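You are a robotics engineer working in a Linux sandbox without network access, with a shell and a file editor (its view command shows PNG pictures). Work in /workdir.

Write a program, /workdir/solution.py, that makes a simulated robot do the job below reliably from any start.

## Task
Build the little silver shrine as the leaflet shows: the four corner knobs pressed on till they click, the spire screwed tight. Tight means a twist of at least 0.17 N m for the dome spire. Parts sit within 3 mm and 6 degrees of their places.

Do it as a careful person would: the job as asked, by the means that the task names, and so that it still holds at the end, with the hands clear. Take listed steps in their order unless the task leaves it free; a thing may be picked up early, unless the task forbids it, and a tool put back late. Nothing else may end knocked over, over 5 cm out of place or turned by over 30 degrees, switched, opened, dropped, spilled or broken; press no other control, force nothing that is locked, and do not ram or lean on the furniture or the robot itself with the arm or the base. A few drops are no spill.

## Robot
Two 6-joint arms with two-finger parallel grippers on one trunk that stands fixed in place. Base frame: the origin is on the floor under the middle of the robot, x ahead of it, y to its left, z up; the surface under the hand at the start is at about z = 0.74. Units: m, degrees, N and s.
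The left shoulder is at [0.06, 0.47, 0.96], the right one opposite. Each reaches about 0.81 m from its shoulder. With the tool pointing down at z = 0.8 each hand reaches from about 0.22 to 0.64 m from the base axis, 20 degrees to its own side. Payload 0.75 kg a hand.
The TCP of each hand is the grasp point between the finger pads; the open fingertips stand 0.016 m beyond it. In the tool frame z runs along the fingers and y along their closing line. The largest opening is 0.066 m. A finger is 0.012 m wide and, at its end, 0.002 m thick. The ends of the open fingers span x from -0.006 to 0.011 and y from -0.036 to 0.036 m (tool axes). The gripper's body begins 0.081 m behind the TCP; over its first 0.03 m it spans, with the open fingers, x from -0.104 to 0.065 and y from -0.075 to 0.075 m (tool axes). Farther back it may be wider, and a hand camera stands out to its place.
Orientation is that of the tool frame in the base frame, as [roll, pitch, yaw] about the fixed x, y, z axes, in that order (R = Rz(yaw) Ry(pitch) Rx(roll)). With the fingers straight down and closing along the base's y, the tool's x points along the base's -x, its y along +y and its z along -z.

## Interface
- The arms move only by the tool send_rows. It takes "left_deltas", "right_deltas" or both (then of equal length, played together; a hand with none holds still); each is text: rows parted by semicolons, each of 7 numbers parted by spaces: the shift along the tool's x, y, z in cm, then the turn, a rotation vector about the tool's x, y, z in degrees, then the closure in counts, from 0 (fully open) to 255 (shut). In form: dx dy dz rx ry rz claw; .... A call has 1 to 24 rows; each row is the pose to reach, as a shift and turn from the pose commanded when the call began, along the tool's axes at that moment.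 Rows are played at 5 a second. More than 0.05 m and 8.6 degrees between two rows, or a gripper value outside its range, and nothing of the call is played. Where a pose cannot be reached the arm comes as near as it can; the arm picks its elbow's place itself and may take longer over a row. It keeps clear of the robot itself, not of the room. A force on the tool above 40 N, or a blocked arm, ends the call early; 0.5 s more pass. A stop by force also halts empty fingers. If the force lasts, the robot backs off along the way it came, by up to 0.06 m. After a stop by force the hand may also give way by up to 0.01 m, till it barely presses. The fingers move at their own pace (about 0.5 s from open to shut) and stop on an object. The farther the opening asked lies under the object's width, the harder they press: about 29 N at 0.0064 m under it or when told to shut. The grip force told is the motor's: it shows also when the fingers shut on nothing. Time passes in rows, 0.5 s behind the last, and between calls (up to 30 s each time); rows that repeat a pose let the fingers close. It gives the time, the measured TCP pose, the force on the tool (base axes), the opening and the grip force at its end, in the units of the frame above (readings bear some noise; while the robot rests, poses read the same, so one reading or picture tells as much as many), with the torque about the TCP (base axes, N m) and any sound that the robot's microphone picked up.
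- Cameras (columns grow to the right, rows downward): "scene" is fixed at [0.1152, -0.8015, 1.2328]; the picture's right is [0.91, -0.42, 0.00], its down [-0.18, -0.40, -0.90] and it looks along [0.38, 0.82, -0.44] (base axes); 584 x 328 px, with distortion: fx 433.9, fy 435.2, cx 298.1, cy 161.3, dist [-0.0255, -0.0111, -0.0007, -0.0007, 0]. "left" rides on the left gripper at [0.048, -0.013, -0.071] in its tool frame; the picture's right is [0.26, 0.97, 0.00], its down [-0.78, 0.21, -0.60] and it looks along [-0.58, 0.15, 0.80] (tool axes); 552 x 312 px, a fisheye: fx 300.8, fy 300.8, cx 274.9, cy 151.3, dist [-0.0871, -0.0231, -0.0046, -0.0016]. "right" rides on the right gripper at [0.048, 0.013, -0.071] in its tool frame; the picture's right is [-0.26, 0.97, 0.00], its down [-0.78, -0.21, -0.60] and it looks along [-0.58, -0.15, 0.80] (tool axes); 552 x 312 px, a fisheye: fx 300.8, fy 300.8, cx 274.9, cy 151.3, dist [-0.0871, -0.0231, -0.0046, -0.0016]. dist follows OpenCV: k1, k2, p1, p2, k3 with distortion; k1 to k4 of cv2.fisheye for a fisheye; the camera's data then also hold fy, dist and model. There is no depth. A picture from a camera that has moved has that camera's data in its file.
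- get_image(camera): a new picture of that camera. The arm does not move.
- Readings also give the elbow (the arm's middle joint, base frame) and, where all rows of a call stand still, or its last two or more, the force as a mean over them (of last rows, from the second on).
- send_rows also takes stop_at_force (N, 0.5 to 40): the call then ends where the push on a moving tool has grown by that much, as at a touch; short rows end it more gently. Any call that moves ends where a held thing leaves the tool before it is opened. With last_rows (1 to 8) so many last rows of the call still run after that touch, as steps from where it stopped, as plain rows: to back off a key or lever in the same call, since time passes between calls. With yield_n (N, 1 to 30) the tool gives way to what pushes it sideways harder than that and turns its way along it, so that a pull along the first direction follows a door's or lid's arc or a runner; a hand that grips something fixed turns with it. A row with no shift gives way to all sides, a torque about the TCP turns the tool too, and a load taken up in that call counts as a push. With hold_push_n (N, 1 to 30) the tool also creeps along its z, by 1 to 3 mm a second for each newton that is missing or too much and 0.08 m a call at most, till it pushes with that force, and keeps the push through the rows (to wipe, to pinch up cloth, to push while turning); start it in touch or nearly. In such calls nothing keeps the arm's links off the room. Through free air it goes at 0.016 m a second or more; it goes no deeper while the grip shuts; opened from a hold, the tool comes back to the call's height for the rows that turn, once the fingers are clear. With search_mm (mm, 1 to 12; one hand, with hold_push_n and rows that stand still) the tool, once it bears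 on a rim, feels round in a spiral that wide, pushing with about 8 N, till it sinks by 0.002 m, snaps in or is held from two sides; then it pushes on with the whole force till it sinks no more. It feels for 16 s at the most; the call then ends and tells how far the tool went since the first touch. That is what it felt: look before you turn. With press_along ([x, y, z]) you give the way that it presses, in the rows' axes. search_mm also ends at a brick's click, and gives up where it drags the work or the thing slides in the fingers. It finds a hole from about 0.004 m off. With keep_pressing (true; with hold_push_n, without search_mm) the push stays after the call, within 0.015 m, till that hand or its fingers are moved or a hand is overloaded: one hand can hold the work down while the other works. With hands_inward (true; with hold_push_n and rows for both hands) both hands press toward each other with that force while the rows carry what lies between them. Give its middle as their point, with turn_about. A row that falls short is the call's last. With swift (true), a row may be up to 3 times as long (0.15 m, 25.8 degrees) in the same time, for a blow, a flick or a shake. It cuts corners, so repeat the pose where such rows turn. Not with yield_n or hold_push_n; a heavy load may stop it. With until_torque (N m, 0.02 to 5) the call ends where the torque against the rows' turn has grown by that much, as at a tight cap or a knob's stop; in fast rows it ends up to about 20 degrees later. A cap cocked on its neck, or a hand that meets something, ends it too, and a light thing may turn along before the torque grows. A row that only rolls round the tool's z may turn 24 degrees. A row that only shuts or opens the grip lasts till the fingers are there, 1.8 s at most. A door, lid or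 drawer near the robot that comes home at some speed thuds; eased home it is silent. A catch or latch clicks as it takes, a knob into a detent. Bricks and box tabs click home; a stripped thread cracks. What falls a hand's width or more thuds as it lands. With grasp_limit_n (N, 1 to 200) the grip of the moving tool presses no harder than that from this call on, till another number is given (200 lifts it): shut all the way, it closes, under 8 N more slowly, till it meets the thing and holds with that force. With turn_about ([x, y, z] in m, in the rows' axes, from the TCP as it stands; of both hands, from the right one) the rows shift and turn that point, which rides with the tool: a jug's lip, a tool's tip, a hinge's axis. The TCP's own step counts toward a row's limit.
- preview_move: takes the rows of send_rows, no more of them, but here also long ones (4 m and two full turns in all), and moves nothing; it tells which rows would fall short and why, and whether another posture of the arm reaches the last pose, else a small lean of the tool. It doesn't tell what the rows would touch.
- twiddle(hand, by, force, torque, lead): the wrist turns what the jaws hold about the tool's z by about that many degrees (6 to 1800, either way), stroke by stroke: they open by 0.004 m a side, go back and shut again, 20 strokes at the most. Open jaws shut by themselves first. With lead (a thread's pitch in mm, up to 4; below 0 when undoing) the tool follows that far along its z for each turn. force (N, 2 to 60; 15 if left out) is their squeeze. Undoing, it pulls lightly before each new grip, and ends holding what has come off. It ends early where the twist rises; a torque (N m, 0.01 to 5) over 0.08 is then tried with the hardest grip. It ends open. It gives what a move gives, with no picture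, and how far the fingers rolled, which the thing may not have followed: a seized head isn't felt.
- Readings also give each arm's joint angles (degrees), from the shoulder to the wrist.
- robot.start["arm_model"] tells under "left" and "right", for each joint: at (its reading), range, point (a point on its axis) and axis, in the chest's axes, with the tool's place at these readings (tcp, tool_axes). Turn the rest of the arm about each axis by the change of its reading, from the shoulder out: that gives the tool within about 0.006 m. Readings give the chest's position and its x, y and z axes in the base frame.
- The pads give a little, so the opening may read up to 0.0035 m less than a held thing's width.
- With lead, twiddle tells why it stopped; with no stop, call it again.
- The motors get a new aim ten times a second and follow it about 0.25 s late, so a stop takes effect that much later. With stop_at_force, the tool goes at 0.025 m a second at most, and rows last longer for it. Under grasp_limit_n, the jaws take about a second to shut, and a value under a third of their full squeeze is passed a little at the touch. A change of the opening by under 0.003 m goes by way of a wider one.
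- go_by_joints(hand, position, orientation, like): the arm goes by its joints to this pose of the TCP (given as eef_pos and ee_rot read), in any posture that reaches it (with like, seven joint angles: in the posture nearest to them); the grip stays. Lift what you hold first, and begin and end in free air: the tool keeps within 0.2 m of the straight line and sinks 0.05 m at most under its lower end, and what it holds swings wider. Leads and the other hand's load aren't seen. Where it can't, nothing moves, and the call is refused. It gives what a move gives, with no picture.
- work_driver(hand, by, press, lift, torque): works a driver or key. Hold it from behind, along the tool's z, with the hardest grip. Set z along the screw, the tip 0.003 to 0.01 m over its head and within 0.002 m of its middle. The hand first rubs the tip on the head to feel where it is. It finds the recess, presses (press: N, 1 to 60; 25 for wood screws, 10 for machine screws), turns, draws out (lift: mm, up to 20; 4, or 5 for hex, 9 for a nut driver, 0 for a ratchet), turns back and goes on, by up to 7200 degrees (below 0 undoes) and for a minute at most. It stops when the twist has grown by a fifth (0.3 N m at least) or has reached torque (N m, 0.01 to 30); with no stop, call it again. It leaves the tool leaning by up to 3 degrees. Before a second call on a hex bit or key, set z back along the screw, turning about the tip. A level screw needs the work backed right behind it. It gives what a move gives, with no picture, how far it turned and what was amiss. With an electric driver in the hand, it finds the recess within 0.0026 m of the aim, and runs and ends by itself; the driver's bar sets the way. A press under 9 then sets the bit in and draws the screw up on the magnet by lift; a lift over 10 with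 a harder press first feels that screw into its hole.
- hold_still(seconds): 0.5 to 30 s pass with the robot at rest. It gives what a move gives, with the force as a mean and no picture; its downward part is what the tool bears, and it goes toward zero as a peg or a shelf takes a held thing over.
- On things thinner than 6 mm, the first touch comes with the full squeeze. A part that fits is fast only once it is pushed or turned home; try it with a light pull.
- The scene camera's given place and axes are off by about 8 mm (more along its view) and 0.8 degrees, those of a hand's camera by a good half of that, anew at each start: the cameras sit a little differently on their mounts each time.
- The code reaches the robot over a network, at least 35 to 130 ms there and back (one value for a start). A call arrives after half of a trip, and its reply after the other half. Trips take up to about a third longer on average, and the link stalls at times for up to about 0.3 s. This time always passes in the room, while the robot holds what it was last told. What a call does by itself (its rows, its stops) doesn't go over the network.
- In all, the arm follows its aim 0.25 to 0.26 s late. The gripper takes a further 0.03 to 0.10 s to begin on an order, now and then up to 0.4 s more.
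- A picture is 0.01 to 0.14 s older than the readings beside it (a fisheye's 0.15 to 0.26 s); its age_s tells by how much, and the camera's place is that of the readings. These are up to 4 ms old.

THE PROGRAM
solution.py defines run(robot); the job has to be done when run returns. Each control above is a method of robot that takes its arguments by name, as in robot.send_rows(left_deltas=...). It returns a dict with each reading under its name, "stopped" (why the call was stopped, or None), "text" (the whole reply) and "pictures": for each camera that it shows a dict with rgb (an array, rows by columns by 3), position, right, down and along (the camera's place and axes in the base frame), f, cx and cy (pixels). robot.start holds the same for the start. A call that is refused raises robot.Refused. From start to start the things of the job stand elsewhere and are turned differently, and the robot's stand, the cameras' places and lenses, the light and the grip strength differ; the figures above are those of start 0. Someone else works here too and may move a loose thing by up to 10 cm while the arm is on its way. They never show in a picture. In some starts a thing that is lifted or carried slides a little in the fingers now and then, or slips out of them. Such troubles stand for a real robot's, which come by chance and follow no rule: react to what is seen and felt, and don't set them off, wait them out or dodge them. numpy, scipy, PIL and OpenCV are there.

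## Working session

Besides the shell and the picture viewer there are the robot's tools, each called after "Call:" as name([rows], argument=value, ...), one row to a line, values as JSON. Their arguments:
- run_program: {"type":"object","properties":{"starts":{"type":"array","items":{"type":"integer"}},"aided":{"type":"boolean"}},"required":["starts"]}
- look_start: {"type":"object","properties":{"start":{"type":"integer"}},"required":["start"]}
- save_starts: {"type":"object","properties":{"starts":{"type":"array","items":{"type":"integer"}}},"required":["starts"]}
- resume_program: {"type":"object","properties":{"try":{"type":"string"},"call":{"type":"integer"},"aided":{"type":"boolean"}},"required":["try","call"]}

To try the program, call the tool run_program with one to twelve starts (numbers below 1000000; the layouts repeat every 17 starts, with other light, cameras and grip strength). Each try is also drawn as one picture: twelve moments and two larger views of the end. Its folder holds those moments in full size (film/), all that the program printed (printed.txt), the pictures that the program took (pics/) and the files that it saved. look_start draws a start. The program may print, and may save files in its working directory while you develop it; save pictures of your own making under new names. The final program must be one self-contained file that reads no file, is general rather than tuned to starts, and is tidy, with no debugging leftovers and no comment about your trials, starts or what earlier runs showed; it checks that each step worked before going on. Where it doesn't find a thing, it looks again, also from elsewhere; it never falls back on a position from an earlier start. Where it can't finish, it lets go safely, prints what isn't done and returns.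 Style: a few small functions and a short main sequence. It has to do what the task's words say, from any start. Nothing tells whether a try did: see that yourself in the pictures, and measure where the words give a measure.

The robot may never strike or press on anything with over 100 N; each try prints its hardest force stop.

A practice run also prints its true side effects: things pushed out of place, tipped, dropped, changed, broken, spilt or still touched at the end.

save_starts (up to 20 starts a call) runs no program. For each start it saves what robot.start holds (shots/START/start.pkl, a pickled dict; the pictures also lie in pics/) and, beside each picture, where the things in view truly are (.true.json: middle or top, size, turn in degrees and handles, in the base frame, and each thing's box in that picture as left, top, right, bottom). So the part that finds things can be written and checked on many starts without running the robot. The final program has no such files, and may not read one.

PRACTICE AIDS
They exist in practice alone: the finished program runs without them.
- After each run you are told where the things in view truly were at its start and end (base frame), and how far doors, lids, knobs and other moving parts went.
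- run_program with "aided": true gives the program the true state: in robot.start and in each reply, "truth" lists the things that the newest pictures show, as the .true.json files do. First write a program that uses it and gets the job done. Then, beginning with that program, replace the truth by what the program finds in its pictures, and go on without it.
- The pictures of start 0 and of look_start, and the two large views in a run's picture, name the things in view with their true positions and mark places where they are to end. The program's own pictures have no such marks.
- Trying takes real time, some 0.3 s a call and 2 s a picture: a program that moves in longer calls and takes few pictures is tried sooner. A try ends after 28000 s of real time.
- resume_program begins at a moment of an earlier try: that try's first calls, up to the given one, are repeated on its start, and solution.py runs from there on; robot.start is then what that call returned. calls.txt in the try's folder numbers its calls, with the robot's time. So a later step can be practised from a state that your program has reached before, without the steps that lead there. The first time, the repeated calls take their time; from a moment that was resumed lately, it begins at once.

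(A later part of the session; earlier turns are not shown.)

```bash
cd /workdir; cat src/c_vision.py src/f_calibration.py src/j_survey.py
```

```text
# ------------------------------------------------------------------ vision

def nominal_mount(sign):
    """A hand camera's pose in its tool's frame."""
    axes = np.array([[-0.2565 * sign, 0.9665, 0], [-0.7758, -0.2058 * sign, -0.5965], [-0.5765, -0.153 * sign, 0.8026]])
    pose = shift([0.048, 0.013 * sign, -0.071])
    pose[:3, :3] = Rotation.from_matrix(axes.T).as_matrix()
    return pose


# Sections of a finger in the tool's frame (mm): z, lowest x, highest x, and y from the pad's plane, inner and outer.
FINGER = np.array([[16, -1.8, 8.1, 0.1, 1.9], [-32, -19.2, 17.6, 4.9, 23], [-62, -30, 28, 5, 42]])


def finger_corners(opening, side, sections=FINGER):
    return np.array([[x * MM, side * (opening / 2 + y * MM), z * MM]
                     for z, *rest in sections for x in rest[:2] for y in rest[2:]])


def ramp(values, start, end):
    return np.clip((values - start) / (end - start), 0, 1).astype(np.float32)


def sample(image, pixels):
    flat = pixels.reshape(len(pixels), -1, 2).astype(np.float32)
    values = cv2.remap(image, flat, None, cv2.INTER_LINEAR, borderMode=cv2.BORDER_REPLICATE)
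    return values.reshape(pixels.shape[:-1] + image.shape[2:])


class Picture:
    """A hand camera's picture, with where it was taken and what its pixels are made of."""

    def __init__(self, data, arm):
        self.data, self.arm, self.q, self.opening = data, arm, arm.q, arm.opening
        self.focal = np.array([data["f"], data["fy"]])
        self.centre = np.array([data["cx"], data["cy"]])
        self.distortion = np.r_[data["dist"][::-1], 1]
        self.rgb = np.asarray(data["rgb"], np.float32)
        self.size = np.array(self.rgb.shape[1::-1])
        self.free = self.beside_fingers()
        self.made_of = self.materials()

    @property
    def pose(self):
        return self.arm.true_pose(self.q) @ self.arm.mount

    def project(self, points):
        """The pixels of points given in the camera's frame."""
        radius = length(points[..., :2]) + 1e-12
        angle = np.minimum(np.arctan2(radius, points[..., 2]), 1.25)
        scale = angle * np.polyval(self.distortion, angle ** 2) / radius
        return points[..., :2] * scale[..., None] * self.focal + self.centre

    def rays(self, pixels):
        """The sight lines of pixels, in the camera's frame."""
        plane = (pixels - self.centre) / self.focal
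        angles = np.linspace(0, 1.25, 200)
        angle = np.interp(length(plane), angles * np.polyval(self.distortion, angles ** 2), angles)[..., None]
        return np.concatenate([np.sin(angle) * unit(plane), np.cos(angle)], -1)

    def finger_pixels(self, sections):
        covered = np.zeros(self.rgb.shape[:2], np.uint8)
        for side in (-1, 1):
            for pair in zip(sections, sections[1:]):
                corners = apply(inverse(self.arm.mount), finger_corners(self.opening, side, pair))
                hull = cv2.convexHull((corners[:, :2] / corners[:, 2:].clip(0.004)).astype(np.float32))[:, 0]
                loop = np.vstack([np.linspace(a, b, 12) for a, b in zip(hull, np.roll(hull, -1, 0))])
                cv2.fillPoly(covered, [self.project(np.c_[loop, np.ones(len(loop))]).round().astype(np.int32)], 1)
        return covered

    def beside_fingers(self):
        """One where the picture shows the room, zero on the fingers and around the lens's circle."""
        free = 1 - cv2.dilate(self.finger_pixels(FINGER), np.ones((7, 7), np.uint8))
        free &= cv2.circle(np.zeros_like(free), self.centre.round().astype(int).tolist(), 268, 1, -1)
        return cv2.copyMakeBorder(free[3:-3, 3:-3], 3, 3, 3, 3, cv2.BORDER_CONSTANT).astype(np.float32)

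    def materials(self):
        """How much each pixel looks like each material, with the grey fingers as white balance."""
        smooth = cv2.GaussianBlur(self.rgb, (0, 0), 0.7)
        logs = np.log(smooth + 6)
        warm, yellow, bright = logs[..., 0] - logs[..., 1], logs[..., 1] - logs[..., 2], smooth.max(2)
        fingers = (self.finger_pixels(FINGER[:2]) > 0) & (bright < 80) & (warm > -0.1)
        if fingers.sum() > 500:
            warm, yellow = warm - np.median(warm[fingers]), yellow - np.median(yellow[fingers])
        gold = ramp(yellow, 0.36, 0.62) * ramp(warm, -0.16, -0.04)
        tint = warm + 0.5 * yellow
        grey = np.maximum(ramp(tint, -0.19, -0.11) * ramp(tint, 0.24, 0.14), ramp(smooth.min(2), 205, 230))
        return {"gold": np.maximum(gold, ramp(warm, 0.42, 0.6)), "silver": grey * ramp(bright, 35, 60),
                "wood": ramp(tint, 0.05, 0.2) * (1 - gold), "felt": ramp(warm, -0.2, -0.3), "dark": ramp(bright, 95, 60)}


class Trace:
    """The edges that a shape at a pose should show in a picture."""

    def __init__(self, picture, camera, shape, pose, screens=(), masked=True):
        self.picture, self.shape, self.view = picture, shape, inverse(camera)
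        index, self.outline = shape.edges_seen(apply(inverse(pose), camera[:3, 3]))
        self.points = apply(pose, shape.points[index])
        self.pixels = self.project(self.points)
        along = self.project(self.points + 0.1 * MM * shape.along[index] @ pose[:3, :3].T) - self.pixels
        outward = self.project(self.points + 0.1 * MM * (shape.first + shape.second)[index] @ pose[:3, :3].T)
        self.normals = unit(along[:, ::-1] * [1, -1])
        self.normals *= np.where(((outward - self.pixels) * self.normals).sum(1) < 0, -1, 1)[:, None]
        self.weight = np.minimum(length(along) * 10 * shape.spacing * shape.weight[index] / 3, 1)
        self.whole = self.weight.sum() + 1e-9
        if len(index):
            inside = ((self.pixels > 3) & (self.pixels < picture.size - 4)).all(1)
            self.weight *= inside * (sample(picture.free, self.pixels) if masked else 1)
        for screen, place in screens:
            self.weight *= ~screen.crossing(apply(inverse(place), camera[:3, 3]), apply(inverse(place), self.points))[0]
        keep = self.weight > 0
        self.points, self.pixels, self.normals, self.outline, self.weight = (
            values[keep] for values in (self.points, self.pixels, self.normals, self.outline, self.weight))

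    def project(self, points):
        return self.picture.project(apply(self.view, points))

    def matches(self, spread):
        """How far out along each normal the picture has the edge (pixels), and how clear it is."""
        steps = np.arange(-np.ceil(2.5 * spread) - 3, np.ceil(2.5 * spread) + 3.1, 0.5)
        line = self.pixels[:, None] + steps[:, None] * self.normals[:, None]
        across = self.normals[:, None, ::-1] * [1, -1]
        colours = sum(sample(self.picture.rgb, line + side * across) for side in (-1, 0, 1)) / 3
        material = sample(self.picture.made_of[self.shape.colour], line)
        slope = length(colours[:, 6:-4] - colours[:, 4:-6])
        inner, outer = material[:, :-10], material[:, 10:]
        fitting = np.where(self.outline[:, None], (0.15 + inner) * (1.3 - outer) / 1.5, 0.5)
        fitting *= np.where(self.outline[:, None] & (self.shape.colour == "gold"), inner > outer + 0.2, 1)
        clearness = (slope ** 2 / (slope ** 2 + 10 ** 2) * fitting)[:, 1:-1]
        peak = (slope[:, 1:-1] >= slope[:, :-2]) & (slope[:, 1:-1] > slope[:, 2:])
        score = peak * clearness * slope[:, 1:-1] ** 0.3 * np.exp(-0.5 * (steps[6:-6] / spread) ** 2)
        rows, best = np.arange(len(score)), score.argmax(1)
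        before, top, after = (slope[rows, best + k] for k in range(3))
        offset = steps[6 + best] + 0.25 * (before - after) / np.minimum(before - 2 * top + after, -1e-6)
        return offset, np.minimum(2 * clearness[rows, best], 1) * (score[rows, best] > 0)

    def best_shift(self, reach):
        """The sideways step (pixels) at which the outline best parts the material from the rest."""
        every = np.flatnonzero(self.outline)[::1 + self.outline.sum() // 120]
        if len(every) < 4:
            return np.zeros(2), 0
        steps = np.linspace(-reach, reach, 2 * min(int(reach / 1.5) + 1, 16) + 1)
        shifts = np.stack(np.meshgrid(steps, steps), -1).reshape(-1, 2)
        gap = max(2, steps[1] - steps[0])
        material = cv2.GaussianBlur(self.picture.made_of[self.shape.colour], (0, 0), gap / 2)
        places = self.pixels[every] + shifts[:, None]
        contrast = sample(material, places - gap * self.normals[every]) - sample(material, places + gap * self.normals[every])
        scores = (contrast * sample(self.picture.free, places)) @ self.weight[every] / self.weight[every].sum()
        best = np.argmax(scores - 0.05 * (length(shifts) / reach) ** 2)
        return shifts[best], scores[best]

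    def jacobian(self, origin):
        """How the edges move along their normals as the shape is nudged."""
        motions = [step[:3] + np.cross(step[3:], self.points - origin) for step in np.eye(6)]
        return np.stack([((self.project(self.points + 1e-5 * motion) - self.pixels) * self.normals).sum(1) / 1e-5
                         for motion in motions], 1)


class Fit:
    """A pose that lays a shape's edges on a picture's.

    covariance tells how far the pose may be from the guess; reach is how many pixels aside the shape
    is sought first. score is the share of edges found, seen the share in view.
    """

    def __init__(self, picture, shape, guess, covariance, reach=0, camera=None, spreads=(4, 3, 2, 1.3, 1.1), **options):
        camera = picture.pose if camera is None else camera
        prior = np.linalg.inv(covariance)
        self.pose, self.score, self.seen, self.information = guess, 0, 0, prior
        for count, spread in enumerate(((reach,) if reach else ()) + tuple(spreads)):
            trace = Trace(picture, camera, shape, self.pose, **options)
            if len(trace.points) < 6:
                self.score = self.seen = 0
                return
            if reach and count == 0:
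                offset, clearness, spread = trace.normals @ trace.best_shift(reach)[0], 1, 3
            else:
                offset, clearness = trace.matches(spread)
            jacobian, pull = trace.jacobian(self.pose[:3, 3]), prior @ step_to(self.pose, guess)
            step = np.zeros(6)
            for again in range(4):
                miss = offset - jacobian @ step
                outlier = (miss / (0.6 * spread)) ** 2 * (again > 0)
                weighted = jacobian.T * (trace.weight * clearness / (1 + outlier) ** 2 / spread ** 2)
                self.information = weighted @ jacobian + prior
                step = np.linalg.solve(self.information, weighted @ offset + pull)
            self.pose = nudge(self.pose, step)
        self.score = trace.weight @ (clearness * (abs(miss) < 0.9)) / trace.weight.sum()
        self.seen = trace.weight.sum() / trace.whole



# ------------------------------------------------------------- calibration

def find_mount(arm, pictures):
    """Finds the camera's place on the hand from the outline of the open fingers."""
    fingers = Shape("dark", [finger_corners(FULL_OPENING, side, FINGER[:2]) / MM for side in (-1, 1)], spacing=1)
    fingers.weight[fingers.points[:, 2] < -0.030] = 0
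    mean = Picture(dict(pictures[0].data, rgb=np.mean([picture.rgb for picture in pictures], 0)), arm)
    mean.free[:] = 1
    nominal = nominal_mount(arm.sign)
    fits = [Fit(mean, fingers, shift(depth * MM * nominal[:3, 2]), slack(6, 6, 6, 0.4, 0.4, 0.4), reach=30,
                camera=nominal, spreads=(6, 4, 3, 2, 1.5, 1.2), masked=False) for depth in (-6, 0, 6)]
    arm.mount = inverse(max(fits, key=lambda fit: fit.score).pose) @ nominal


def find_offsets(arms, sightings, guess):
    """Finds the joints' offsets, and the plinth's pose, from sightings of it: pictures, each with a fit."""
    seen = [(picture, inverse(picture.pose) @ fit.pose) for picture, fit in sightings]
    scale = np.r_[50 * MM, 50 * MM, MM, 0.3 * DEG, 0.3 * DEG, 0.3,
                  np.tile([0.7 * DEG] * 3 + [2 * DEG] * 3 + [2 * MM, 2 * MM, 5 * MM], len(arms))]
    noise = np.array([MM, MM, 1.5 * MM, 0.6 * DEG, 0.6 * DEG, 0.4 * DEG])

    def adopt(scaled):
        for arm, values in zip(arms, (scaled * scale)[6:].reshape(-1, 9)):
            arm.offsets, arm.base_error = USUAL_OFFSETS + values[:6], values[6:]
        return nudge(guess, (scaled * scale)[:6])

    def misses(scaled):
        plinth = adopt(scaled)
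        errors = [step_to(inverse(picture.pose) @ plinth, pose) / noise / max(1, length(pose[:3, 3]) / 0.22) ** 2
                  for picture, pose in seen]
        return np.r_[np.ravel(errors), scaled]

    return adopt(least_squares(misses, np.zeros(len(scale)), loss="soft_l1", max_nfev=25).x)


# ------------------------------------------------------------------ survey

STATIONS = {"right": [(0.3, -0.4), (0.45, -0.4), (0.42, -0.15)], "left": [(0.45, 0.15), (0.3, 0)]}
STATION_SHIFTS = [(0, 0), (-0.04, 0.07), (0.04, -0.07), (-0.05, -0.08)]


def park(bench, arm):
    if arm in bench.unparked:
        arm.follow(plan_way(bench, arm, shift([0.27, -0.42 * arm.sign, 1.06]) @ pointing_down(0)))
        bench.unparked.remove(arm)


def travel(bench, arm, goal):
    """Takes an arm to a pose, or as near as it reaches; the other arm first goes out of its way."""
    park(bench, bench.other_arm(arm))
    bench.unparked = [arm]
    arm.follow(plan_way(bench, arm, arm.within_reach(goal)))


def survey(bench, arm):
    """Pictures all round from the arm's stations, which are shifted from one survey to the next."""
    height = max([1.0] + [part.cloud()[:, 2].max() + 0.07 for part in bench.built()])
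    pictures = []
    arm.preset(FULL_OPENING)
    for count, station in enumerate(STATIONS[arm.side]):
        place = np.r_[np.add(station, STATION_SHIFTS[bench.surveys % len(STATION_SHIFTS)]), height]
        for yaw in (-100, -35, 35, 100)[::(-1) ** count]:
            travel(bench, arm, shift(place) @ pointing_down(arm.bearing(place) + yaw * DEG))
            pictures.append(arm.look())
    return pictures


def circle(bench, arm, point):
    """Pictures of a point from several sides, with the wrist in several postures."""
    bearing, pictures = arm.bearing(point), []
    for yaw, lean, toward in ((-70, 20, 0), (0, 25, 0), (50, 10, 40), (130, 20, -30)):
        for distance, more in ((0.2, 0), (0.24, 10), (0.28, 15), (0.32, 25), (0.38, 35), (0.44, 45)):
            turned = pointing_down(bearing + yaw * DEG * arm.sign, min(lean + more, 55) * DEG, bearing + toward * DEG)
            pose = arm.viewing(point, turned, distance)
            if arm.room(pose) > 0 and pose[2, 3] > 0.92 and bench.gaps(pose, FULL_OPENING, point[None])[0].min() > 0.01:
                travel(bench, arm, pose)
                pictures.append(arm.look())
                break
    return pictures


def sight_plinth(pictures, guesses):
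    """The guess, or its half turn, at which the pictures show the plinth best; and the clear sightings there."""
    best = (0.4, None, [])
    for guess in (guess @ spin for guess in guesses for spin in SPINS[::12]):
        fits = [Fit(picture, PLINTH.shape, guess, slack(20, 20, 20, 4, 4, 4), reach=36, spreads=(6, 4, 3, 2, 1.3, 1.1))
                for picture in pictures]
        whole = [(picture, fit) for picture, fit in zip(pictures, fits) if fit.seen > 0.6]
        score = sum(fit.score for _, fit in whole) / (len(whole) + 0.2)
        if score > best[0]:
            best = score, guess, [(picture, fit) for picture, fit in whole if fit.score > 0.42]
    _, guess, sightings = best
    if not sightings:
        raise Trouble("the plinth was not found")
    return nudge(guess, np.median([step_to(guess, fit.pose) for _, fit in sightings], 0) * [1, 1, 0, 0, 0, 1]), sightings


def find_plinth(bench, pictures):
    views = [Overhead(picture) for picture in pictures]
    find_furniture(views, bench)
    found = [best_rest(views, bench, PLINTH, place, 0.035, apart=True) for place in blobs(views, PLINTH, 12)
             if bench.on_board(place)]
    guesses = [pose for score, pose in sorted(found, key=lambda entry: -entry[0])[:2] if score > 0]
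    return sight_plinth(pictures, guesses + [plinth.pose for plinth in bench.built(PLINTH)])[0]


def calibrate(bench):
    """Finds the cameras' mounts, the plinth and the joints' offsets; gives the pictures that this took."""
    pictures, plinth = [], None
    for arm in bench.arms:
        own = survey(bench, arm)
        find_mount(arm, own)
        plinth = find_plinth(bench, own) if plinth is None else plinth
        pictures += own + circle(bench, arm, plinth[:3, 3] + 0.02 * Z)
    plinth, sightings = sight_plinth(pictures, [plinth])
    bench.parts = [Part(PLINTH, find_offsets(bench.arms, sightings, plinth), PLINTH.places[0])]
    return pictures


def take_stock(bench):
    """Looks over the bench and finds every part that is not built in; for a missing one it looks from elsewhere too."""
    pictures = []
    for _ in range(2):
        bench.surveys += 1
        if not bench.parts:
            pictures += calibrate(bench)
        else:
            pictures += [picture for arm in bench.arms for picture in survey(bench, arm)]
            if not bench.built(ROOF):
                bench.update(bench.plinth, find_plinth(bench, pictures))
        views = [Overhead(picture) for picture in pictures]
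        find_furniture(views, bench)
        for view in views:
            for part in bench.built():
                view.explain(part)
        wanted = [kind for kind in LEAFLET for _ in bench.open_places(kind)]
        bench.parts = bench.built() + recognise(views, bench, wanted)
        bench.holders += [Part(part.kind.holder, part.pose) for part in bench.loose() if part.kind.holder
                          and all(length(part.at - holder.at) > 0.015 for holder in bench.holders)]
        if len(bench.loose()) == len(wanted):
            return
```

```bash
cd /workdir; cat src/i_recognition.py hook.py lg.sh dev.py sh.py build.py ed.py; ls runs | tail -30
```

```text
# ------------------------------------------------------------- recognition
# Pictures are laid flat on the board's plane. There a part shows as the shadow that it would cast from the camera.

CELL = 1.5 * MM
MAP_CORNER = np.array([0.16, -0.66, TRAY_TOP])
MAP = MAP_CORNER + CELL * np.stack(np.meshgrid(np.arange(420), np.arange(680), 0), -1)[:, :, 0]


class Overhead:
    """A picture laid flat: how much each cell counts, and its evidence for (above zero) or against each material."""

    def __init__(self, picture):
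        camera = picture.pose
        sight = apply(inverse(camera), MAP)
        pixels = picture.project(sight)
        self.eye = camera[:3, 3]
        self.weight = sample(picture.free, pixels) * (sight[..., 2] > 0.35 * length(sight))
        self.weight *= np.minimum(1, 0.33 / length(sight)).astype(np.float32) ** 3
        self.evidence = {name: (2 * sample(picture.made_of[name], pixels) - 1) * self.weight
                         for name in ("gold", "silver", "felt")}

    def cells(self, points):
        scale = (self.eye[2] - TRAY_TOP) / np.maximum(self.eye[2] - points[..., 2:], 0.05)
        return (self.eye + (points - self.eye) * scale - MAP_CORNER)[..., :2] / CELL

    def raised(self, layer, height):
        """A layer as it lies on a plane at that height."""
        origin, across = self.cells(MAP[[0, 0], [0, 1]] + (height - TRAY_TOP) * Z)
        scale = across[0] - origin[0]
        return cv2.warpAffine(layer, np.c_[scale * np.eye(2), origin], layer.shape[::-1], flags=cv2.WARP_INVERSE_MAP | 1)

    def shadow(self, solids, pose, margin=4):
        """The cells that the solids cover, as a small picture, and where its corner lies."""
        outlines = [self.cells(apply(pose, points)) for points in solids]
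        low, high = np.vstack(outlines).min(0).astype(int) - margin, np.vstack(outlines).max(0).astype(int) + margin
        covered = np.zeros((high - low + 2)[::-1], np.uint8)
        for outline in outlines:
            cv2.fillConvexPoly(covered, cv2.convexHull((16 * (outline - low)).astype(np.int32)), 1, shift=4)
        return covered, low

    def support(self, kind, pose, reach):
        """For each sideways step of a part, how well its shadow is filled and left bare around; and what that counts."""
        covered, low = self.shadow(kind.showing, pose)
        border = cv2.dilate(covered, np.ones((7, 7), np.uint8)) - covered
        pattern = (covered / covered.sum() - border / border.sum()).astype(np.float32)
        return (cv2.matchTemplate(cut(self.evidence[kind.shape.colour], low - reach, np.add(pattern.shape, 2 * reach)),
                                  pattern, cv2.TM_CCORR), (abs(pattern) * cut(self.weight, low, pattern.shape)).sum())

    def explain(self, part):
        """Takes a known part's shadow out of the evidence."""
        covered, low = self.shadow(part.kind.shape.solids, part.pose)
        left = 1 - cut(cv2.dilate(covered, np.ones((3, 3), np.uint8)), -low, self.weight.shape)
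        for layer in (self.weight, *self.evidence.values()):
            layer *= left


def cut(image, corner, shape):
    """A piece of an image, with zeros where it reaches beyond."""
    return cv2.warpAffine(image, np.c_[np.eye(2), -corner], (int(shape[1]), int(shape[0])), flags=cv2.INTER_NEAREST)


def mosaic(views, material, height):
    """The share of the views that show the material, for each cell of a plane at that height."""
    weight = sum(view.raised(view.weight, height) for view in views)
    return (sum(view.raised(view.evidence[material], height) for view in views) + weight) / (2 * weight + 0.3)


def blobs(views, kind, count):
    """The places with most of the kind's material in a patch of its size."""
    radius = kind.high[0] / CELL
    share = mosaic(views, kind.shape.colour, TRAY_TOP + kind.waist)
    patches = cv2.GaussianBlur(share, (0, 0), radius * 0.6) - cv2.GaussianBlur(share, (0, 0), radius * 1.2)
    peaks = (patches >= cv2.dilate(patches, np.ones((int(radius) * 2 + 1,) * 2))) & (patches > 0.03)
    return MAP[peaks][np.argsort(-patches[peaks])[:count]]


def rests(bench, kind, place):
    """The ways in which a part may rest with its middle over a place: upright, lying or tipped off the board."""
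    yaws = [0] if kind.round else np.arange(0, 360 if kind is PLINTH else 180, 7.5) * DEG
    tilts = [np.eye(4)]
    if kind.lying:
        tilts += [turn(yaw * Z) @ turn(kind.lying * Y) for yaw in np.arange(0, 360, 20) * DEG]
    elif kind in (SEAT, DOME, ROOF):
        beyond = np.r_[place[:2] - bench.board[1], bench.board[0] - place[:2]]
        tilts += [turn(tilt * DEG * (Y, -X, -Y, X)[beyond.argmax()]) for tilt in ((7,) if kind is ROOF else (15, 25, 35))
                  if -6 * MM < beyond.max() < 1.2 * kind.high[0]]
    for tilt in tilts:
        for yaw in yaws:
            yield bench.dropped(kind, shift(place) @ tilt @ turn(yaw * Z) @ shift(-kind.waist * Z))


def best_rest(views, bench, kind, place, reach, apart=False):
    """The best (score, pose) for a part near a place; with apart, each view may be off by itself."""
    views = [view for view in views if cut(view.weight, view.cells(place).astype(int) - 10, (21, 21)).mean() > 0.1]
    reach, best = int(reach / CELL), (0, None)
    for pose in rests(bench, kind, place) if views else ():
        scores, counts = zip(*(view.support(kind, pose, reach) for view in views))
        total = sum(scores)
        score = (sum(each.max() for each in scores) if apart else total.max()) / (sum(counts) + 0.3)
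        if score > best[0]:
            row, column = np.unravel_index(total.argmax(), total.shape)
            best = score, shift(CELL * np.array([column - reach, row - reach, 0])) @ pose
    return best


def recognise(views, bench, kinds):
    """Finds a part for each of the kinds, where the views show one."""
    found = []
    for kind in sorted(kinds, key=LARGEST_FIRST.index):
        score, pose = max((best_rest(views, bench, kind, place, 0.01 + 0.3 * kind.high[0]) for place in blobs(views, kind, 12)),
                          key=lambda entry: entry[0], default=(0, None))
        if score > 0.3:
            score, pose = best_rest(views, bench, kind, apply(pose, kind.waist * Z), 0.005)
        if score > 0.38:
            found.append(Part(kind, pose))
            for view in views:
                view.explain(found[-1])
    return found


def largest_patch(mask):
    _, labels, stats, _ = cv2.connectedComponentsWithStats(cv2.morphologyEx(mask.astype(np.uint8), cv2.MORPH_OPEN, np.ones((5, 5))))
    if len(stats) < 2:
        raise Trouble("the board and the leaflet were not found")
    return labels == 1 + stats[1:, cv2.CC_STAT_AREA].argmax()


def find_furniture(views, bench):
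    """Finds the board by its felt, and the foot of the easel by the leaflet behind it."""
    felt = MAP[largest_patch(mosaic(views, "felt", TRAY_TOP) > 0.7)][:, :2]
    bench.board = np.percentile(felt, [0.3, 99.7], axis=0) + np.array([[-1], [1]]) * BOARD_RIM
    leaflet = largest_patch((mosaic(views, "silver", TRAY_TOP) > 0.6) & (MAP[..., 0] > bench.board[1, 0] + 0.005))
    rows = np.flatnonzero(leaflet.any(1))
    foot = MAP[rows, leaflet[rows].argmax(1)][len(rows) // 4:-len(rows) // 4]
    bench.easel = np.polyfit(foot[:, 1], foot[:, 0], 1)

# ---- development only
import pickle, time, sys, traceback, functools
np.set_printoptions(precision=2, suppress=True, linewidth=220)
LOG = []; DEV = open('dev.txt', 'w'); U6 = np.repeat([MM, DEG], 3); STATE = dict(truth=[], t=0, n=0, quiet=0)
KINDS = {k.name.split()[-1]: k for k in LARGEST_FIRST}
SHAPES = {id(k.shape): k.name for k in LARGEST_FIRST + [RING_HOLDER, PANEL.holder, RAILING.holder]}
def say(*a): print('[%d]' % STATE['n'], *a, file=DEV, flush=True)
def vec(T): return np.r_[T[:3,3]/MM, turn_of(T)/DEG]
def extra(r): return [l for l in r['text'].split('\n') if l and not l.startswith(('left_','right_','chest','time_s','left j','right j','truth','stops so far','stopped in'))]
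def tag(name, **kw): LOG.append(dict(call='tag', name=name, n=STATE['n'], **kw))
def slim(r, n):
    r = dict(r); r['pictures'] = {k: dict(v) for k, v in r.get('pictures', {}).items()}
    for k, v in r['pictures'].items(): cv2.imwrite('p%04d_%s.png' % (n, k), np.asarray(v.pop('rgb'), np.uint8)[..., ::-1])
    return r
class Tap:
    def __init__(s, robot): s.robot = robot; s.start = robot.start; s.Refused = robot.Refused; LOG.append(dict(call='start', n=0, reply=slim(robot.start, 0)))
    def __getattr__(s, name):
        def call(**kw):
            STATE['n'] += 1; n = STATE['n']
            r = getattr(s.robot, name)(**kw); LOG.append(dict(call=name, n=n, args=kw, reply=slim(r, n)))
            if 'truth' in r and name == 'get_image': STATE['truth'] = r['truth']
            if 'time_s' in r: STATE['t'] = r['time_s']; STATE['reply'] = r
            e = extra(r)
            if name != 'get_image' and (e or r.get('stopped')): say('      #', name, r.get('stopped'), e)
            return r
        return call
def force(arm): return np.array(STATE['reply'][arm.side + '_contact_force'])
def twist(arm): return np.array(STATE['reply'][arm.side + '_wrist_torque'])
def true_of(kind, near):
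    T = [t for t in STATE['truth'] if KINDS.get(t['name'].split()[-1]) is kind]
    if T: t = min(T, key=lambda t: length(np.array(t['centre']) - near)); return 'TRUE %s y%s t%s' % (t['centre'], t['yaw'], t['tilt'])
    return ''
def wrap(name, before=None, after=None, owner=None):
    f = getattr(owner, name) if owner else globals()[name]
    @functools.wraps(f)
    def g(*a, **k):
        c = before(*a, **k) if before else None; t = time.process_time()
        try: r = f(*a, **k)
        except Exception as e:
            if not getattr(e, 'said', 0): say('!! in', name, repr(e)); e.said = 1; isinstance(e, Trouble) or say(traceback.format_exc())
            raise
        STATE['dt'] = time.process_time() - t
        if after: after(r, c, *a, **k)
        return r
    setattr(owner, name, g) if owner else globals().__setitem__(name, g)
def _looked(p, c, self):
    LOG[-1].update(side=self.side, q=self.q, opening=self.opening, offsets=self.offsets, base=self.base_error, mount=self.mount); p.n = STATE['n']
wrap('look', after=_looked, owner=Arm)
_Fit = Fit
class Fit(_Fit):
    def __init__(s, picture, shape, guess, *a, **k):
        _Fit.__init__(s, picture, shape, guess, *a, **k); who = sys._getframe(1).f_code.co_name
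        if who not in ('<listcomp>', 'sight_plinth'):
            tag('fit', who=who, kind=SHAPES.get(id(shape)), guess=guess, pose=s.pose, pic=getattr(picture, 'n', 0), score=s.score, seen=s.seen)
            say('    %s %s %.2f %.2f' % (who, SHAPES.get(id(shape)), s.score, s.seen), step_to(guess, s.pose)/U6)
def snapshot(bench):
    key = lambda k: [PANEL.holder, RAILING.holder, RING_HOLDER].index(k)
    return dict(n=STATE['n'], parts=[(p.kind.name, p.pose, p.place) for p in bench.parts], holders=[(key(h.kind), h.pose) for h in bench.holders], board=bench.board, easel=bench.easel, surveys=bench.surveys,
                unparked=[a.side for a in bench.unparked], arms=[(a.shoulder, a.offsets, a.base_error, a.mount, a.claw, a.aim, a.sounds) for a in bench.arms])
def checkpoint(bench, label): tag('checkpoint', label=label, state=snapshot(bench))
def _stock(r, c, bench):
    say('STOCK t=%.0f cpu %.0f' % (STATE['t'], STATE['dt']), len(bench.parts), 'board', bench.board.ravel()/MM, 'easel', bench.easel*[1, 1000])
    for a in bench.arms: say('  ', a.side, a.offsets/DEG, a.base_error/MM, step_to(nominal_mount(a.sign), a.mount)/U6)
    for p in bench.parts: say('  ', p.kind.name, apply(p.pose, (p.kind.low + p.kind.high)/2).round(3).tolist(), 'tilt %.0f yaw %.0f' % (np.arccos(p.pose[2,2].clip(-1, 1))/DEG, np.arctan2(p.pose[1,0], p.pose[0,0])/DEG), 'built' if p.place is not None else '')
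wrap('take_stock', before=lambda b: tag('survey'), after=_stock)
wrap('sight_plinth', after=lambda r, c, *a: say('  plinth', vec(r[0]), np.array([f.score for p, f in r[1]])))
def _move(bench, m):
    checkpoint(bench, m.part.kind.name); T = m.part.pose @ m.grasp.tool
    say('== %s %s %s from' % (m.part.kind.name, m.arm.side, 'down' if m.goal.base is None else 'onto ' + m.goal.base.kind.name), (m.part.at/MM).round(), 'to', (m.goal.pose[:3,3]/MM).round(), 'cost %.1f skew %.0f lean %.0f/%.0f t=%.0f cpu %.0f' % (m.cost, m.grasp.skew/DEG, np.arccos(-m.grasp.tool[2,2])/DEG, np.arccos(min(1, -T[2,2]))/DEG, STATE['t'], STATE['dt']))
wrap('next_move'); wrap('carry_out', before=_move); wrap('set_in'); wrap('pick'); wrap('see_base'); wrap('best_spin'); wrap('click_knobs')
wrap('see_loose', after=lambda r, c, b, part, p: say('  loose', apply(part.pose, (part.kind.low + part.kind.high)/2).round(3).tolist(), true_of(part.kind, part.at)))
wrap('see_held', after=lambda r, c, arm, p: say('  held at', apply(arm.hold, arm.grasp.point)/MM, 'open %.1f' % (arm.opening/MM)))
wrap('take_hold', before=lambda arm, part, g: part.pose @ g.entry, after=lambda r, c, arm, part, g: say('  shut %.1f' % (arm.opening/MM), step_to(c, arm.tool)/U6, force(arm)))
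def _gap(name):
    def f(r, c, arm, *a, **k):
        if 'seat' in STATE and arm.load: say('    ' + name, (arm.load.at - STATE['seat'][:3,3])/MM, turn_of(arm.load.pose @ inverse(STATE['seat']))/DEG, force(arm))
    return f
for _n in ('line_up', 'dip', 'slide', 'stir', 'lean'): wrap(_n, after=_gap(_n), owner=Arm)
def _sink(arm, seat): STATE['seat'] = seat; _gap('start')(0, 0, arm)
wrap('sink', before=_sink, after=lambda r, c, arm, seat: say('  sink', r))
wrap('release', before=lambda b, a: STATE.pop('seat', 0)); wrap('let_go', before=lambda b, a: (STATE.pop('seat', 0), say('LET GO')))
wrap('check_seated', after=lambda r, c, b, part, p: say('  seated', apply(part.pose, (part.kind.low + part.kind.high)/2).round(3).tolist(), true_of(part.kind, part.at), true_of(PLINTH, part.at)))
wrap('screw_tight', before=lambda b: (checkpoint(b, 'screw'), say('== screw t=%.0f' % STATE['t'])))
wrap('roll', after=lambda r, c, arm, *a, **k: say('  roll', '%.1f' % (arm.q[5]/DEG), arm.tool[:3,3]/MM, force(arm), twist(arm), 'open %.1f' % (arm.opening/MM), k))
wrap('draw_near', before=lambda b: say('== drag', vec(b.plinth.pose)), after=lambda r, c, b: say('  dragged', vec(b.plinth.pose), b.builder.distance(b.plinth.at), true_of(PLINTH, b.plinth.at)))
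wrap('grip_in_place', before=lambda b, p: say('== regrip', p.kind.name))
_plan_way = plan_way
def plan_way(bench, arm, goal):
    try: return _plan_way(bench, arm, goal)
    except Trouble:
        say('!! no way'); tag('noway', state=snapshot(bench), side=arm.side, q=arm.q, hold=arm.hold, load=arm.load and bench.parts.index(arm.load), goal=goal, opening=arm.opening); raise
def restore(bench, st):
    bench.parts = [Part(KINDS[n.split()[-1]], np.array(p), None if pl is None else np.array(pl)) for n, p, pl in st['parts']]
    bench.holders = [Part([PANEL.holder, RAILING.holder, RING_HOLDER][k], np.array(p)) for k, p in st['holders']]
    bench.board, bench.easel, bench.surveys = np.array(st['board']), np.array(st['easel']), st['surveys']; bench.unparked = [a for a in bench.arms if a.side in st['unparked']]
    for a, (sh, off, be, mo, claw, aim, sounds) in zip(bench.arms, st['arms']):
        a.shoulder, a.offsets, a.base_error, a.mount, a.claw, a.aim, a.sounds = np.array(sh), np.array(off), np.array(be), np.array(mo), claw, None if aim is None else np.array(aim), sounds
_run = run
def run(robot):
    t = time.process_time()
    try: _run(Tap(robot))
    finally:
        print('cpu', round(time.process_time() - t), 'calls', STATE['n'], 't', STATE['t']); say('END t=%.0f' % STATE['t']); pickle.dump(LOG, open('log.pkl', 'wb'))
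# lg.sh run from to  : dev log lines between call numbers, without survey noise
awk -v a=$2 -v b=$3 '{n=substr($1,2)+0; if(n>=a&&n<=b)print}' runs/$1/dev.txt | grep -vE "sight_plinth plinth|find_mount" | sed 's/  */ /g; s/\[ /[/g; s/(the readings are from.*//' | cut -c1-${4:-170}
from lib import *
import pickle,json,glob,time
np.set_printoptions(precision=2,suppress=True,linewidth=200)
def fake(side,start=0):
    class R: pass
    R.start=pickle.load(open(f'/workdir/shots/{start%17}/start.pkl','rb'));return Arm(R,side)
def overlay(pic,items,sc=3,pad=15,camera=None,full=False,text='',**kw):
    cam=pic.pose if camera is None else camera
    T=[Trace(pic,cam,s,p,**kw) for s,p in items];A=np.vstack([t.pixels for t in T]+[np.zeros((0,2))])
    if full or not len(A):x0,y0,x1,y1=0,0,552,312
    else:x0,y0=np.maximum(A.min(0)-pad,0).astype(int);x1,y1=(A.max(0)+pad).astype(int)
    im=cv2.resize(pic.rgb[y0:y1,x0:x1,::-1].astype(np.uint8),None,fx=sc,fy=sc,interpolation=cv2.INTER_CUBIC)
    for t in T:
        for u,o in zip(t.pixels,t.outline):cv2.circle(im,tuple(((u-[x0,y0]+.5)*sc*4-2).astype(int)),3,(255,0,255) if o else (255,128,0),-1,cv2.LINE_AA,2)
    if text:cv2.putText(im,text,(3,14),0,.5,(0,255,255),1)
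    return im
def sheet(ims,cols,f='/workdir/v/a.png'):
    h=max(i.shape[0] for i in ims);w=max(i.shape[1] for i in ims);rows=(len(ims)+cols-1)//cols
    M=np.zeros((rows*h,cols*w,3),np.uint8)
    for k,i in enumerate(ims): M[k//cols*h:k//cols*h+i.shape[0],k%cols*w:k%cols*w+i.shape[1]]=i
    cv2.imwrite(f,M)
def truth(start):
    th={}
    for c in ['scene','left','right']:
        for t in json.load(open(f'/workdir/shots/{start%17}/pics/000_{c}.true.json'))['things']: th[(t['name'],tuple(t['centre']))]=t
    return [th[k] for k in sorted(th)]
def oldpic(arm,p):
    arm.q=arm.backward(np.block([[p['tcp'][1],p['tcp'][0][:,None]],[0,0,0,1]]));arm.opening=p['w'];return Picture(p,arm)
def vec(T):return np.r_[T[:3,3]/MM,turn_of(T)/DEG]
class Run:
    def __init__(s,name):
        s.dir=glob.glob(f'/workdir/runs/{name}')[0];s.L=pickle.load(open(s.dir+'/log.pkl','rb'));s.start=s.L[0]['reply'];s.arms={h:Arm(s,h) for h in('right','left')}
        s.P={l['n']:l for l in s.L if l['call']=='get_image' and 'side' in l};s.final()
    def final(s):
        for l in s.P.values():a=s.arms[l['side']];a.offsets,a.base_error,a.mount=l['offsets'],l['base'],l['mount']
    def pic(s,n):
        l=s.P[n];a=s.arms[l['side']];a.q,a.opening=l['q'],l['opening'];d=dict(l['reply']['pictures'][l['side']]);d['rgb']=cv2.imread(s.dir+'/p%04d_%s.png'%(n,l['side']))[...,::-1];p=Picture(d,a);p.n=n;return p
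    def tagged(s):
        out=[];t=None
        for l in s.L:
            if l['call']=='tag':t=l;out.append((l,[]))
            elif l['call']=='get_image' and out:out[-1][1].append(l['n'])
        return out
KINDS={'plinth':PLINTH,'seat':SEAT,'panel':PANEL,'railing':RAILING,'pillar':PILLAR,'roof':ROOF,'knob':KNOB,'dome':DOME,'spire':SPIRE}
def true_bench(N,upto=None):
    class R: pass
    R.start=pickle.load(open(f'/workdir/shots/{N%17}/start.pkl','rb'));b=Bench(R)
    for t in truth(N):
        k=KINDS[t['name'].split()[-1]];P=shift(t['centre'])@turn(t['yaw']*DEG*Z)@turn(t['tilt']*DEG*Y)@shift(-t['size'][2]/2*Z)
        if k is PLINTH:P=P@shift([0,.009,0])
        b.parts.append(Part(k,P,np.eye(4) if k is PLINTH else None))
    c=np.mean([p.at[:2] for p in b.loose(PILLAR)],0)+[.055,.17];b.board=np.array([c-[.16,.32],c+[.16,.32]]);b.easel=np.array([0,max(c[0]+.185,max(p.at[0] for p in b.parts)+.03)])
    b.holders=[Part(p.kind.holder,p.pose) for p in b.parts if p.kind.holder]
    for k in LEAFLET[:LEAFLET.index(upto)] if upto else ():
        for p,pl in zip(b.loose(k),k.places):p.place=pl;p.pose=b.plinth.pose@pl
    return b
def why(b,arm,tool,opening,points,rise,level=0):
    g,h=b.gaps(tool,opening,points,level)
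    return 'tilt %.0f room %.0f %.0f %.0f gap %.1f(easel %.0f robot %.0f) h %.1f cost %.1f'%(np.arccos(-tool[2,2].clip(-1,1))/DEG,arm.room(tool)/DEG,arm.room(raised(tool,rise))/DEG,arm.room(backed(tool,.025))/DEG,g.min()/MM,g[-2*(len(FINGER_CORNERS)*2+len(HAND_CORNERS)):-(len(FINGER_CORNERS)*2+len(HAND_CORNERS))].min()/MM,g[-(len(FINGER_CORNERS)*2+len(HAND_CORNERS)):].min()/MM,h/MM,pose_cost(b,arm,tool,opening,points,rise,level))

_h=open('/workdir/hook.py').read();exec(_h[_h.index('def restore'):_h.index('_run = run')])
def bench_at(st,N=0):
    class R: pass
    R.start=pickle.load(open(f'/workdir/shots/{N%17}/start.pkl','rb'));b=Bench(R);restore(b,st);return b
# sh.py run cols scale n[:x0,y0,x1,y1]...
import sys;from dev import *
d=glob.glob(f'/workdir/runs/{sys.argv[1]}')[0];ims=[]
for k in sys.argv[4:]:
    k=k.split(':');i=cv2.imread(glob.glob(d+'/p%04d_*.png'%int(k[0]))[0])
    if len(k)>1: x0,y0,x1,y1=map(int,k[1].split(','));i=i[y0:y1,x0:x1]
    i=cv2.resize(i,None,fx=float(sys.argv[3]),fy=float(sys.argv[3]),interpolation=cv2.INTER_CUBIC);cv2.putText(i,k[0],(3,14),0,0.5,(0,255,255),1);ims.append(i)
sheet(ims,int(sys.argv[2]))
import sys,glob
# build.py [extra files...]  -> solution.py (src/[a-y]*.py + extras) ; also lib.py without extras
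base=''.join(open(f).read() for f in sorted(glob.glob('/workdir/src/[a-y]_*.py')))
open('/workdir/lib.py','w').write(base)
if len(sys.argv)>1 and sys.argv[1]=='lib':sys.exit()
open('/workdir/solution.py','w').write(base+''.join('\n'+open(f).read() for f in sys.argv[1:]))
import os;os.chdir('/workdir')
def sub(f,a,b,n=1):
    f=f if '.' in f else [os.path.join('src',x) for x in os.listdir('src') if x.startswith(f+'_')][0]
    s=open(f).read();assert a in s,(f,a);open(f,'w').write(s.replace(a,b) if n==0 else s.replace(a,b,n))
def between(f,a,b,new):
    f=f if '.' in f else [os.path.join('src',x) for x in os.listdir('src') if x.startswith(f+'_')][0]
    s=open(f).read();i=s.index(a);j=s.index(b,i+1) if b else len(s);open(f,'w').write(s[:i]+new+s[j:])
005_start54
006_start19
006_start3
006_start38
006_start57
006_start76
006_start95
007_start10
007_start8
007_start9
008_start8
008_start9
009_start10
009_start11
009_start13
009_start16
009_start5
009_start7
009_start8
009_start9
010_start0
010_start1
011_start0
011_start1
011_start10
011_start13
011_start2
011_start6
011_start8
011_start9
```

```bash
cd /workdir; for s in 10 8 13 1; do echo "=== $s"; grep -n "== screw" runs/011_start$s/dev.txt; done; n=$(grep "== screw" runs/011_start10/dev.txt | head -1 | sed 's/\[\([0-9]*\)\].*/\1/'); bash lg.sh 011_start10 $n 99999 200
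```

```text
=== 10
526:[516] == screw t=862
=== 8
690:[605] == screw t=1078
716:[656] == screw t=1167
742:[709] == screw t=1265
=== 13
1052:[758] == screw t=1406
=== 1
1166:[845] == screw t=1590
[516] see_base roof 0.99 0.38 [-0.79 -1.02 -0.24 0.11 0.11 -0.11]
[516] check_seated spire 0.61 1.00 [0.82 0.54 -1.34 0.51 -0.94 0.02]
[516] seated [0.338, -0.186, 0.963] TRUE [0.34, -0.184, 0.963] y19.0 t0 TRUE [0.348, -0.182, 0.771] y102.0 t0
[516] == screw t=862
[518] roll 88.1 [338.68 -185.95 978.84] [-4. -4.7 -4.1] [0.13 -0.16 0.02] open 40.9 {}
[520] centre_on_spire spire 0.69 1.00 [0.87 -1.34 -0.23 0.23 0.01 -0.04]
[521] roll -87.4 [338.97 -185.25 979.31] [-1. -1.5 -1. ] [0.08 0. -0.02] open 40.9 {}
[523] centre_on_spire spire 0.45 1.00 [-0.53 1.36 -0.53 0. -0.02 0.03]
[529] shut 24.0 [-0.21 -0.02 -0.67 -0.9 0.75 0.08] [-1.9 -3.9 0.2]
[531] roll 87.9 [338.77 -186.06 956.34] [-2.2 -2.5 6.6] [0.11 0.01 0.02] open 24.0 {'until_torque': 0.08}
[534] roll -87.3 [339.08 -186.46 956.86] [-2.3 -2.4 -1.6] [-0.01 0.02 0.03] open 41.2 {}
[538] roll 87.7 [338.87 -185.37 955.74] [-2.4 -2.8 5.2] [0.1 -0.09 0.05] open 24.2 {'until_torque': 0.08}
[541] roll -87.4 [339.37 -185.57 956.14] [-0.8 -0.6 0.2] [-0.12 0.2 0.02] open 41.2 {}
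[545] roll 87.7 [339.66 -185.07 954.83] [-0.5 -0.9 7.4] [-0.01 0.13 0.07] open 24.0 {'until_torque': 0.08}
[548] roll -87.4 [339.96 -185.17 955.13] [0.7 0.1 -1.2] [-0.07 -0.01 -0.03] open 41.1 {}
[552] roll 87.5 [339.55 -184.77 954.12] [-3. -2.6 4.7] [0.03 0.02 0.06] open 23.3 {'until_torque': 0.08}
[555] roll -87.5 [339.84 -184.16 954.59] [-1.4 -0.3 -1.9] [0.08 -0.12 -0.01] open 41.4 {}
[559] roll 87.5 [340.03 -184.58 953.51] [-1.7 -2.2 8.3] [0.19 -0.03 0.08] open 22.9 {'until_torque': 0.08}
[562] roll -87.3 [340.82 -184.27 953.69] [0.7 -0.8 0.3] [0. 0.1 0. ] open 40.9 {}
[566] roll 87.3 [339.73 -183.48 952.6 ] [-4.1 -3.2 4.9] [0.09 -0.07 0.05] open 23.0 {'until_torque': 0.08}
[569] roll -87.2 [340.43 -183.78 953.11] [0.6 0.5 0.2] [-0.01 0.08 0.02] open 41.1 {}
[573] roll 87.6 [340.52 -183.48 951.9 ] [-1.4 -0.9 7.4] [0.04 0.02 0.03] open 22.8 {'until_torque': 0.08}
[576] roll -87.6 [341.21 -183.38 952.19] [-1.5 -0.7 -1. ] [0.07 -0.08 0.03] open 41.2 {}
[580] roll 87.6 [340.42 -183.29 951.11] [-1.6 -1.4 6.2] [-0.02 -0.02 0.07] open 23.3 {'until_torque': 0.08}
[583] roll -87.6 [341.3 -183.29 951.39] [0.7 -0.2 0.1] [-0.04 0.08 -0.02] open 41.0 {}
[587] # send_rows stopped in row 4 (right hand): the torque grew by the amount asked; the commanded pose is now the measured one []
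[587] roll -64.8 [341.02 -183.39 951.31] [-2.3 -3.1 0.4] [0.15 -0.27 -0.1 ] open 23.3 {'until_torque': 0.08}
[591] roll -87.6 [341.02 -183.59 951.32] [-0.6 -1.2 -0.8] [0.03 0. 0. ] open 41.2 {}
[595] # send_rows None ['heard: pop']
[595] roll -49.0 [340.33 -182.69 950.91] [-1.3 -0.7 8.7] [0.04 -0.07 0.23] open 22.9 {'until_torque': 0.2}
[598] roll -87.6 [340.54 -182.78 951.22] [-0.7 -0.5 -1.2] [0.02 0.01 -0.02] open 41.3 {}
[602] # send_rows stopped in row 6 (right hand): the torque grew by the amount asked; the commanded pose is now the measured one ['heard: pop']
[602] roll -79.9 [340.23 -182.49 951.3 ] [-2.4 -1.2 -1.6] [0.18 -0.15 0.06] open 23.1 {'until_torque': 0.2}
[607] == regrip corner knob
[609] see_base roof 0.69 0.39 [0.41 3.12 0.49 -0.12 0.05 -0.7 ]
[614] shut 14.6 [-0.03 1.12 1.21 -0.22 0.34 0.05] [-3.3 -3.6 1.2]
[620] == regrip corner knob
[623] see_base roof 0.60 0.26 [-3.74 -4.21 -0.95 0.21 0.05 -0.23]
[629] shut 14.2 [1.2 0.24 0.59 -0.29 0.25 -0.01] [-0.7 -0.9 4.5]
[635] == regrip corner knob
[637] see_base roof 0.38 0.33 [-6. 0.04 0.88 0.07 -0.06 0.45]
[643] # send_rows None ['heard: pop, pop']
[643] !! in take_hold Trouble('the fingers missed the corner knob')
[643] LET GO
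[686] STOCK t=1178 cpu 8 16 board [257.5 -471. 571. 166.5] easel [-0.02 656.62]
[686] right [0.06 0.48 -0.29 -2.07 1.46 2.59] [-0.16 0.09 2.56] [1.34 1.26 -9.76 0.19 0.19 0.05]
[686] left [0.29 0.48 -0.37 -2.14 -0.17 2.44] [0.16 -0.07 5.68] [1.22 -2.84 -7.24 0.43 -0.16 -0.07]
[686] plinth [0.338, -0.185, 0.772] tilt 0 yaw 101 built
[686] roof [0.329, -0.187, 0.911] tilt 0 yaw 101 built
[686] pillar [0.283, -0.148, 0.835] tilt 0 yaw -64 built
[686] pillar [0.374, -0.226, 0.835] tilt 0 yaw 116 built
[686] pillar [0.302, -0.241, 0.835] tilt 0 yaw 11 built
[686] pillar [0.356, -0.134, 0.835] tilt 0 yaw -124 built
[686] dome [0.329, -0.187, 0.916] tilt 0 yaw 11 built
[686] arched panel [0.29, -0.195, 0.821] tilt 0 yaw 101 built
[686] lotus seat [0.333, -0.186, 0.787] tilt 0 yaw -49 built
[686] side railing [0.319, -0.138, 0.8] tilt 0 yaw 11 built
[686] side railing [0.339, -0.236, 0.8] tilt 0 yaw -169 built
[686] corner knob [0.374, -0.226, 0.895] tilt 0 yaw 131 built
[686] corner knob [0.356, -0.134, 0.895] tilt 0 yaw -109 built
[686] corner knob [0.283, -0.148, 0.895] tilt 0 yaw -34 built
[686] corner knob [0.302, -0.241, 0.895] tilt 0 yaw 26 built
[686] spire [0.329, -0.187, 0.964] tilt 0 yaw -49 built
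[686] == regrip corner knob
[690] see_base roof 0.41 0.47 [10.06 2.15 -1.07 0.45 0.03 0.04]
[695] # send_rows None ['heard: snap']
[695] shut 14.0 [0.39 0.14 0.71 0.02 0.64 0.31] [-5.4 -3.4 2.2]
[701] == regrip corner knob
[704] see_base roof 0.55 0.27 [-3.96 -4.03 0.22 0.2 0.11 0.27]
[710] # send_rows None ['heard: snap']
[710] shut 14.3 [0.26 0.02 -0.55 -0.5 0.14 0.33] [-1.2 -2.7 2.8]
[715] # send_rows None ['heard: pop']
[716] == regrip corner knob
[718] see_base roof 0.42 0.31 [-5.54 -3.05 0.2 0.05 -0.03 -0.4 ]
[724] shut 12.9 [-0.83 1. -0.49 -0.56 0.6 0.08] [-1.7 -3.2 0.7]
[725] # send_rows None ['heard: snap']
[728] == regrip corner knob
[730] see_base roof 0.67 0.27 [-0.98 5.28 0.86 0.2 -0.06 0.67]
[736] # send_rows None ['heard: pop']
[736] shut 14.7 [0.6 1.23 -0.27 -0.21 0.29 0.25] [-1.9 -1.2 1.2]
[737] # send_rows None ['heard: snap']
[740] !! in click_knobs Trouble('a knob would not click')
[740] LET GO
[784] STOCK t=1359 cpu 7 16 board [256. -469.5 572.5 168. ] easel [-0.03 652.28]
[784] right [0.06 0.48 -0.29 -2.07 1.46 2.59] [-0.16 0.09 2.56] [1.34 1.26 -9.76 0.19 0.19 0.05]
[784] left [0.29 0.48 -0.37 -2.14 -0.17 2.44] [0.16 -0.07 5.68] [1.22 -2.84 -7.24 0.43 -0.16 -0.07]
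[784] plinth [0.337, -0.185, 0.772] tilt 0 yaw 102 built
[784] roof [0.328, -0.187, 0.911] tilt 0 yaw 102 built
[784] pillar [0.283, -0.148, 0.835] tilt 0 yaw -63 built
[784] pillar [0.374, -0.225, 0.835] tilt 0 yaw 117 built
[784] pillar [0.302, -0.24, 0.835] tilt 0 yaw 12 built
[784] pillar [0.355, -0.133, 0.835] tilt 0 yaw -123 built
[784] dome [0.328, -0.187, 0.916] tilt 0 yaw 12 built
[784] arched panel [0.289, -0.195, 0.821] tilt 0 yaw 102 built
[784] lotus seat [0.332, -0.186, 0.787] tilt 0 yaw -48 built
[784] side railing [0.318, -0.138, 0.801] tilt 0 yaw 12 built
[784] side railing [0.339, -0.236, 0.8] tilt 0 yaw -168 built
[784] corner knob [0.374, -0.225, 0.895] tilt 0 yaw 132 built
[784] corner knob [0.355, -0.133, 0.896] tilt 0 yaw -108 built
[784] corner knob [0.283, -0.149, 0.896] tilt 0 yaw -33 built
[784] corner knob [0.302, -0.241, 0.895] tilt 0 yaw 27 built
[784] spire [0.328, -0.187, 0.964] tilt 0 yaw -48 built
[784] == regrip corner knob
[788] see_base roof 0.44 0.46 [9.52 1.47 -0.21 0.04 0.53 0.12]
[794] # send_rows None ['heard: snap']
[794] shut 14.2 [1.34 0.61 1.02 0. 0.24 -0.47] [-3.6 -3.9 2.4]
[800] == regrip corner knob
[803] see_base roof 0.56 0.25 [0.32 -2.72 -1.12 0.44 0.25 0.09]
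[808] shut 14.5 [0.59 -0. 0.56 -0.24 0.42 -0.24] [-3.1 -3.1 1.4]
[809] # send_rows None ['heard: snap']
[813] END t=1421
```

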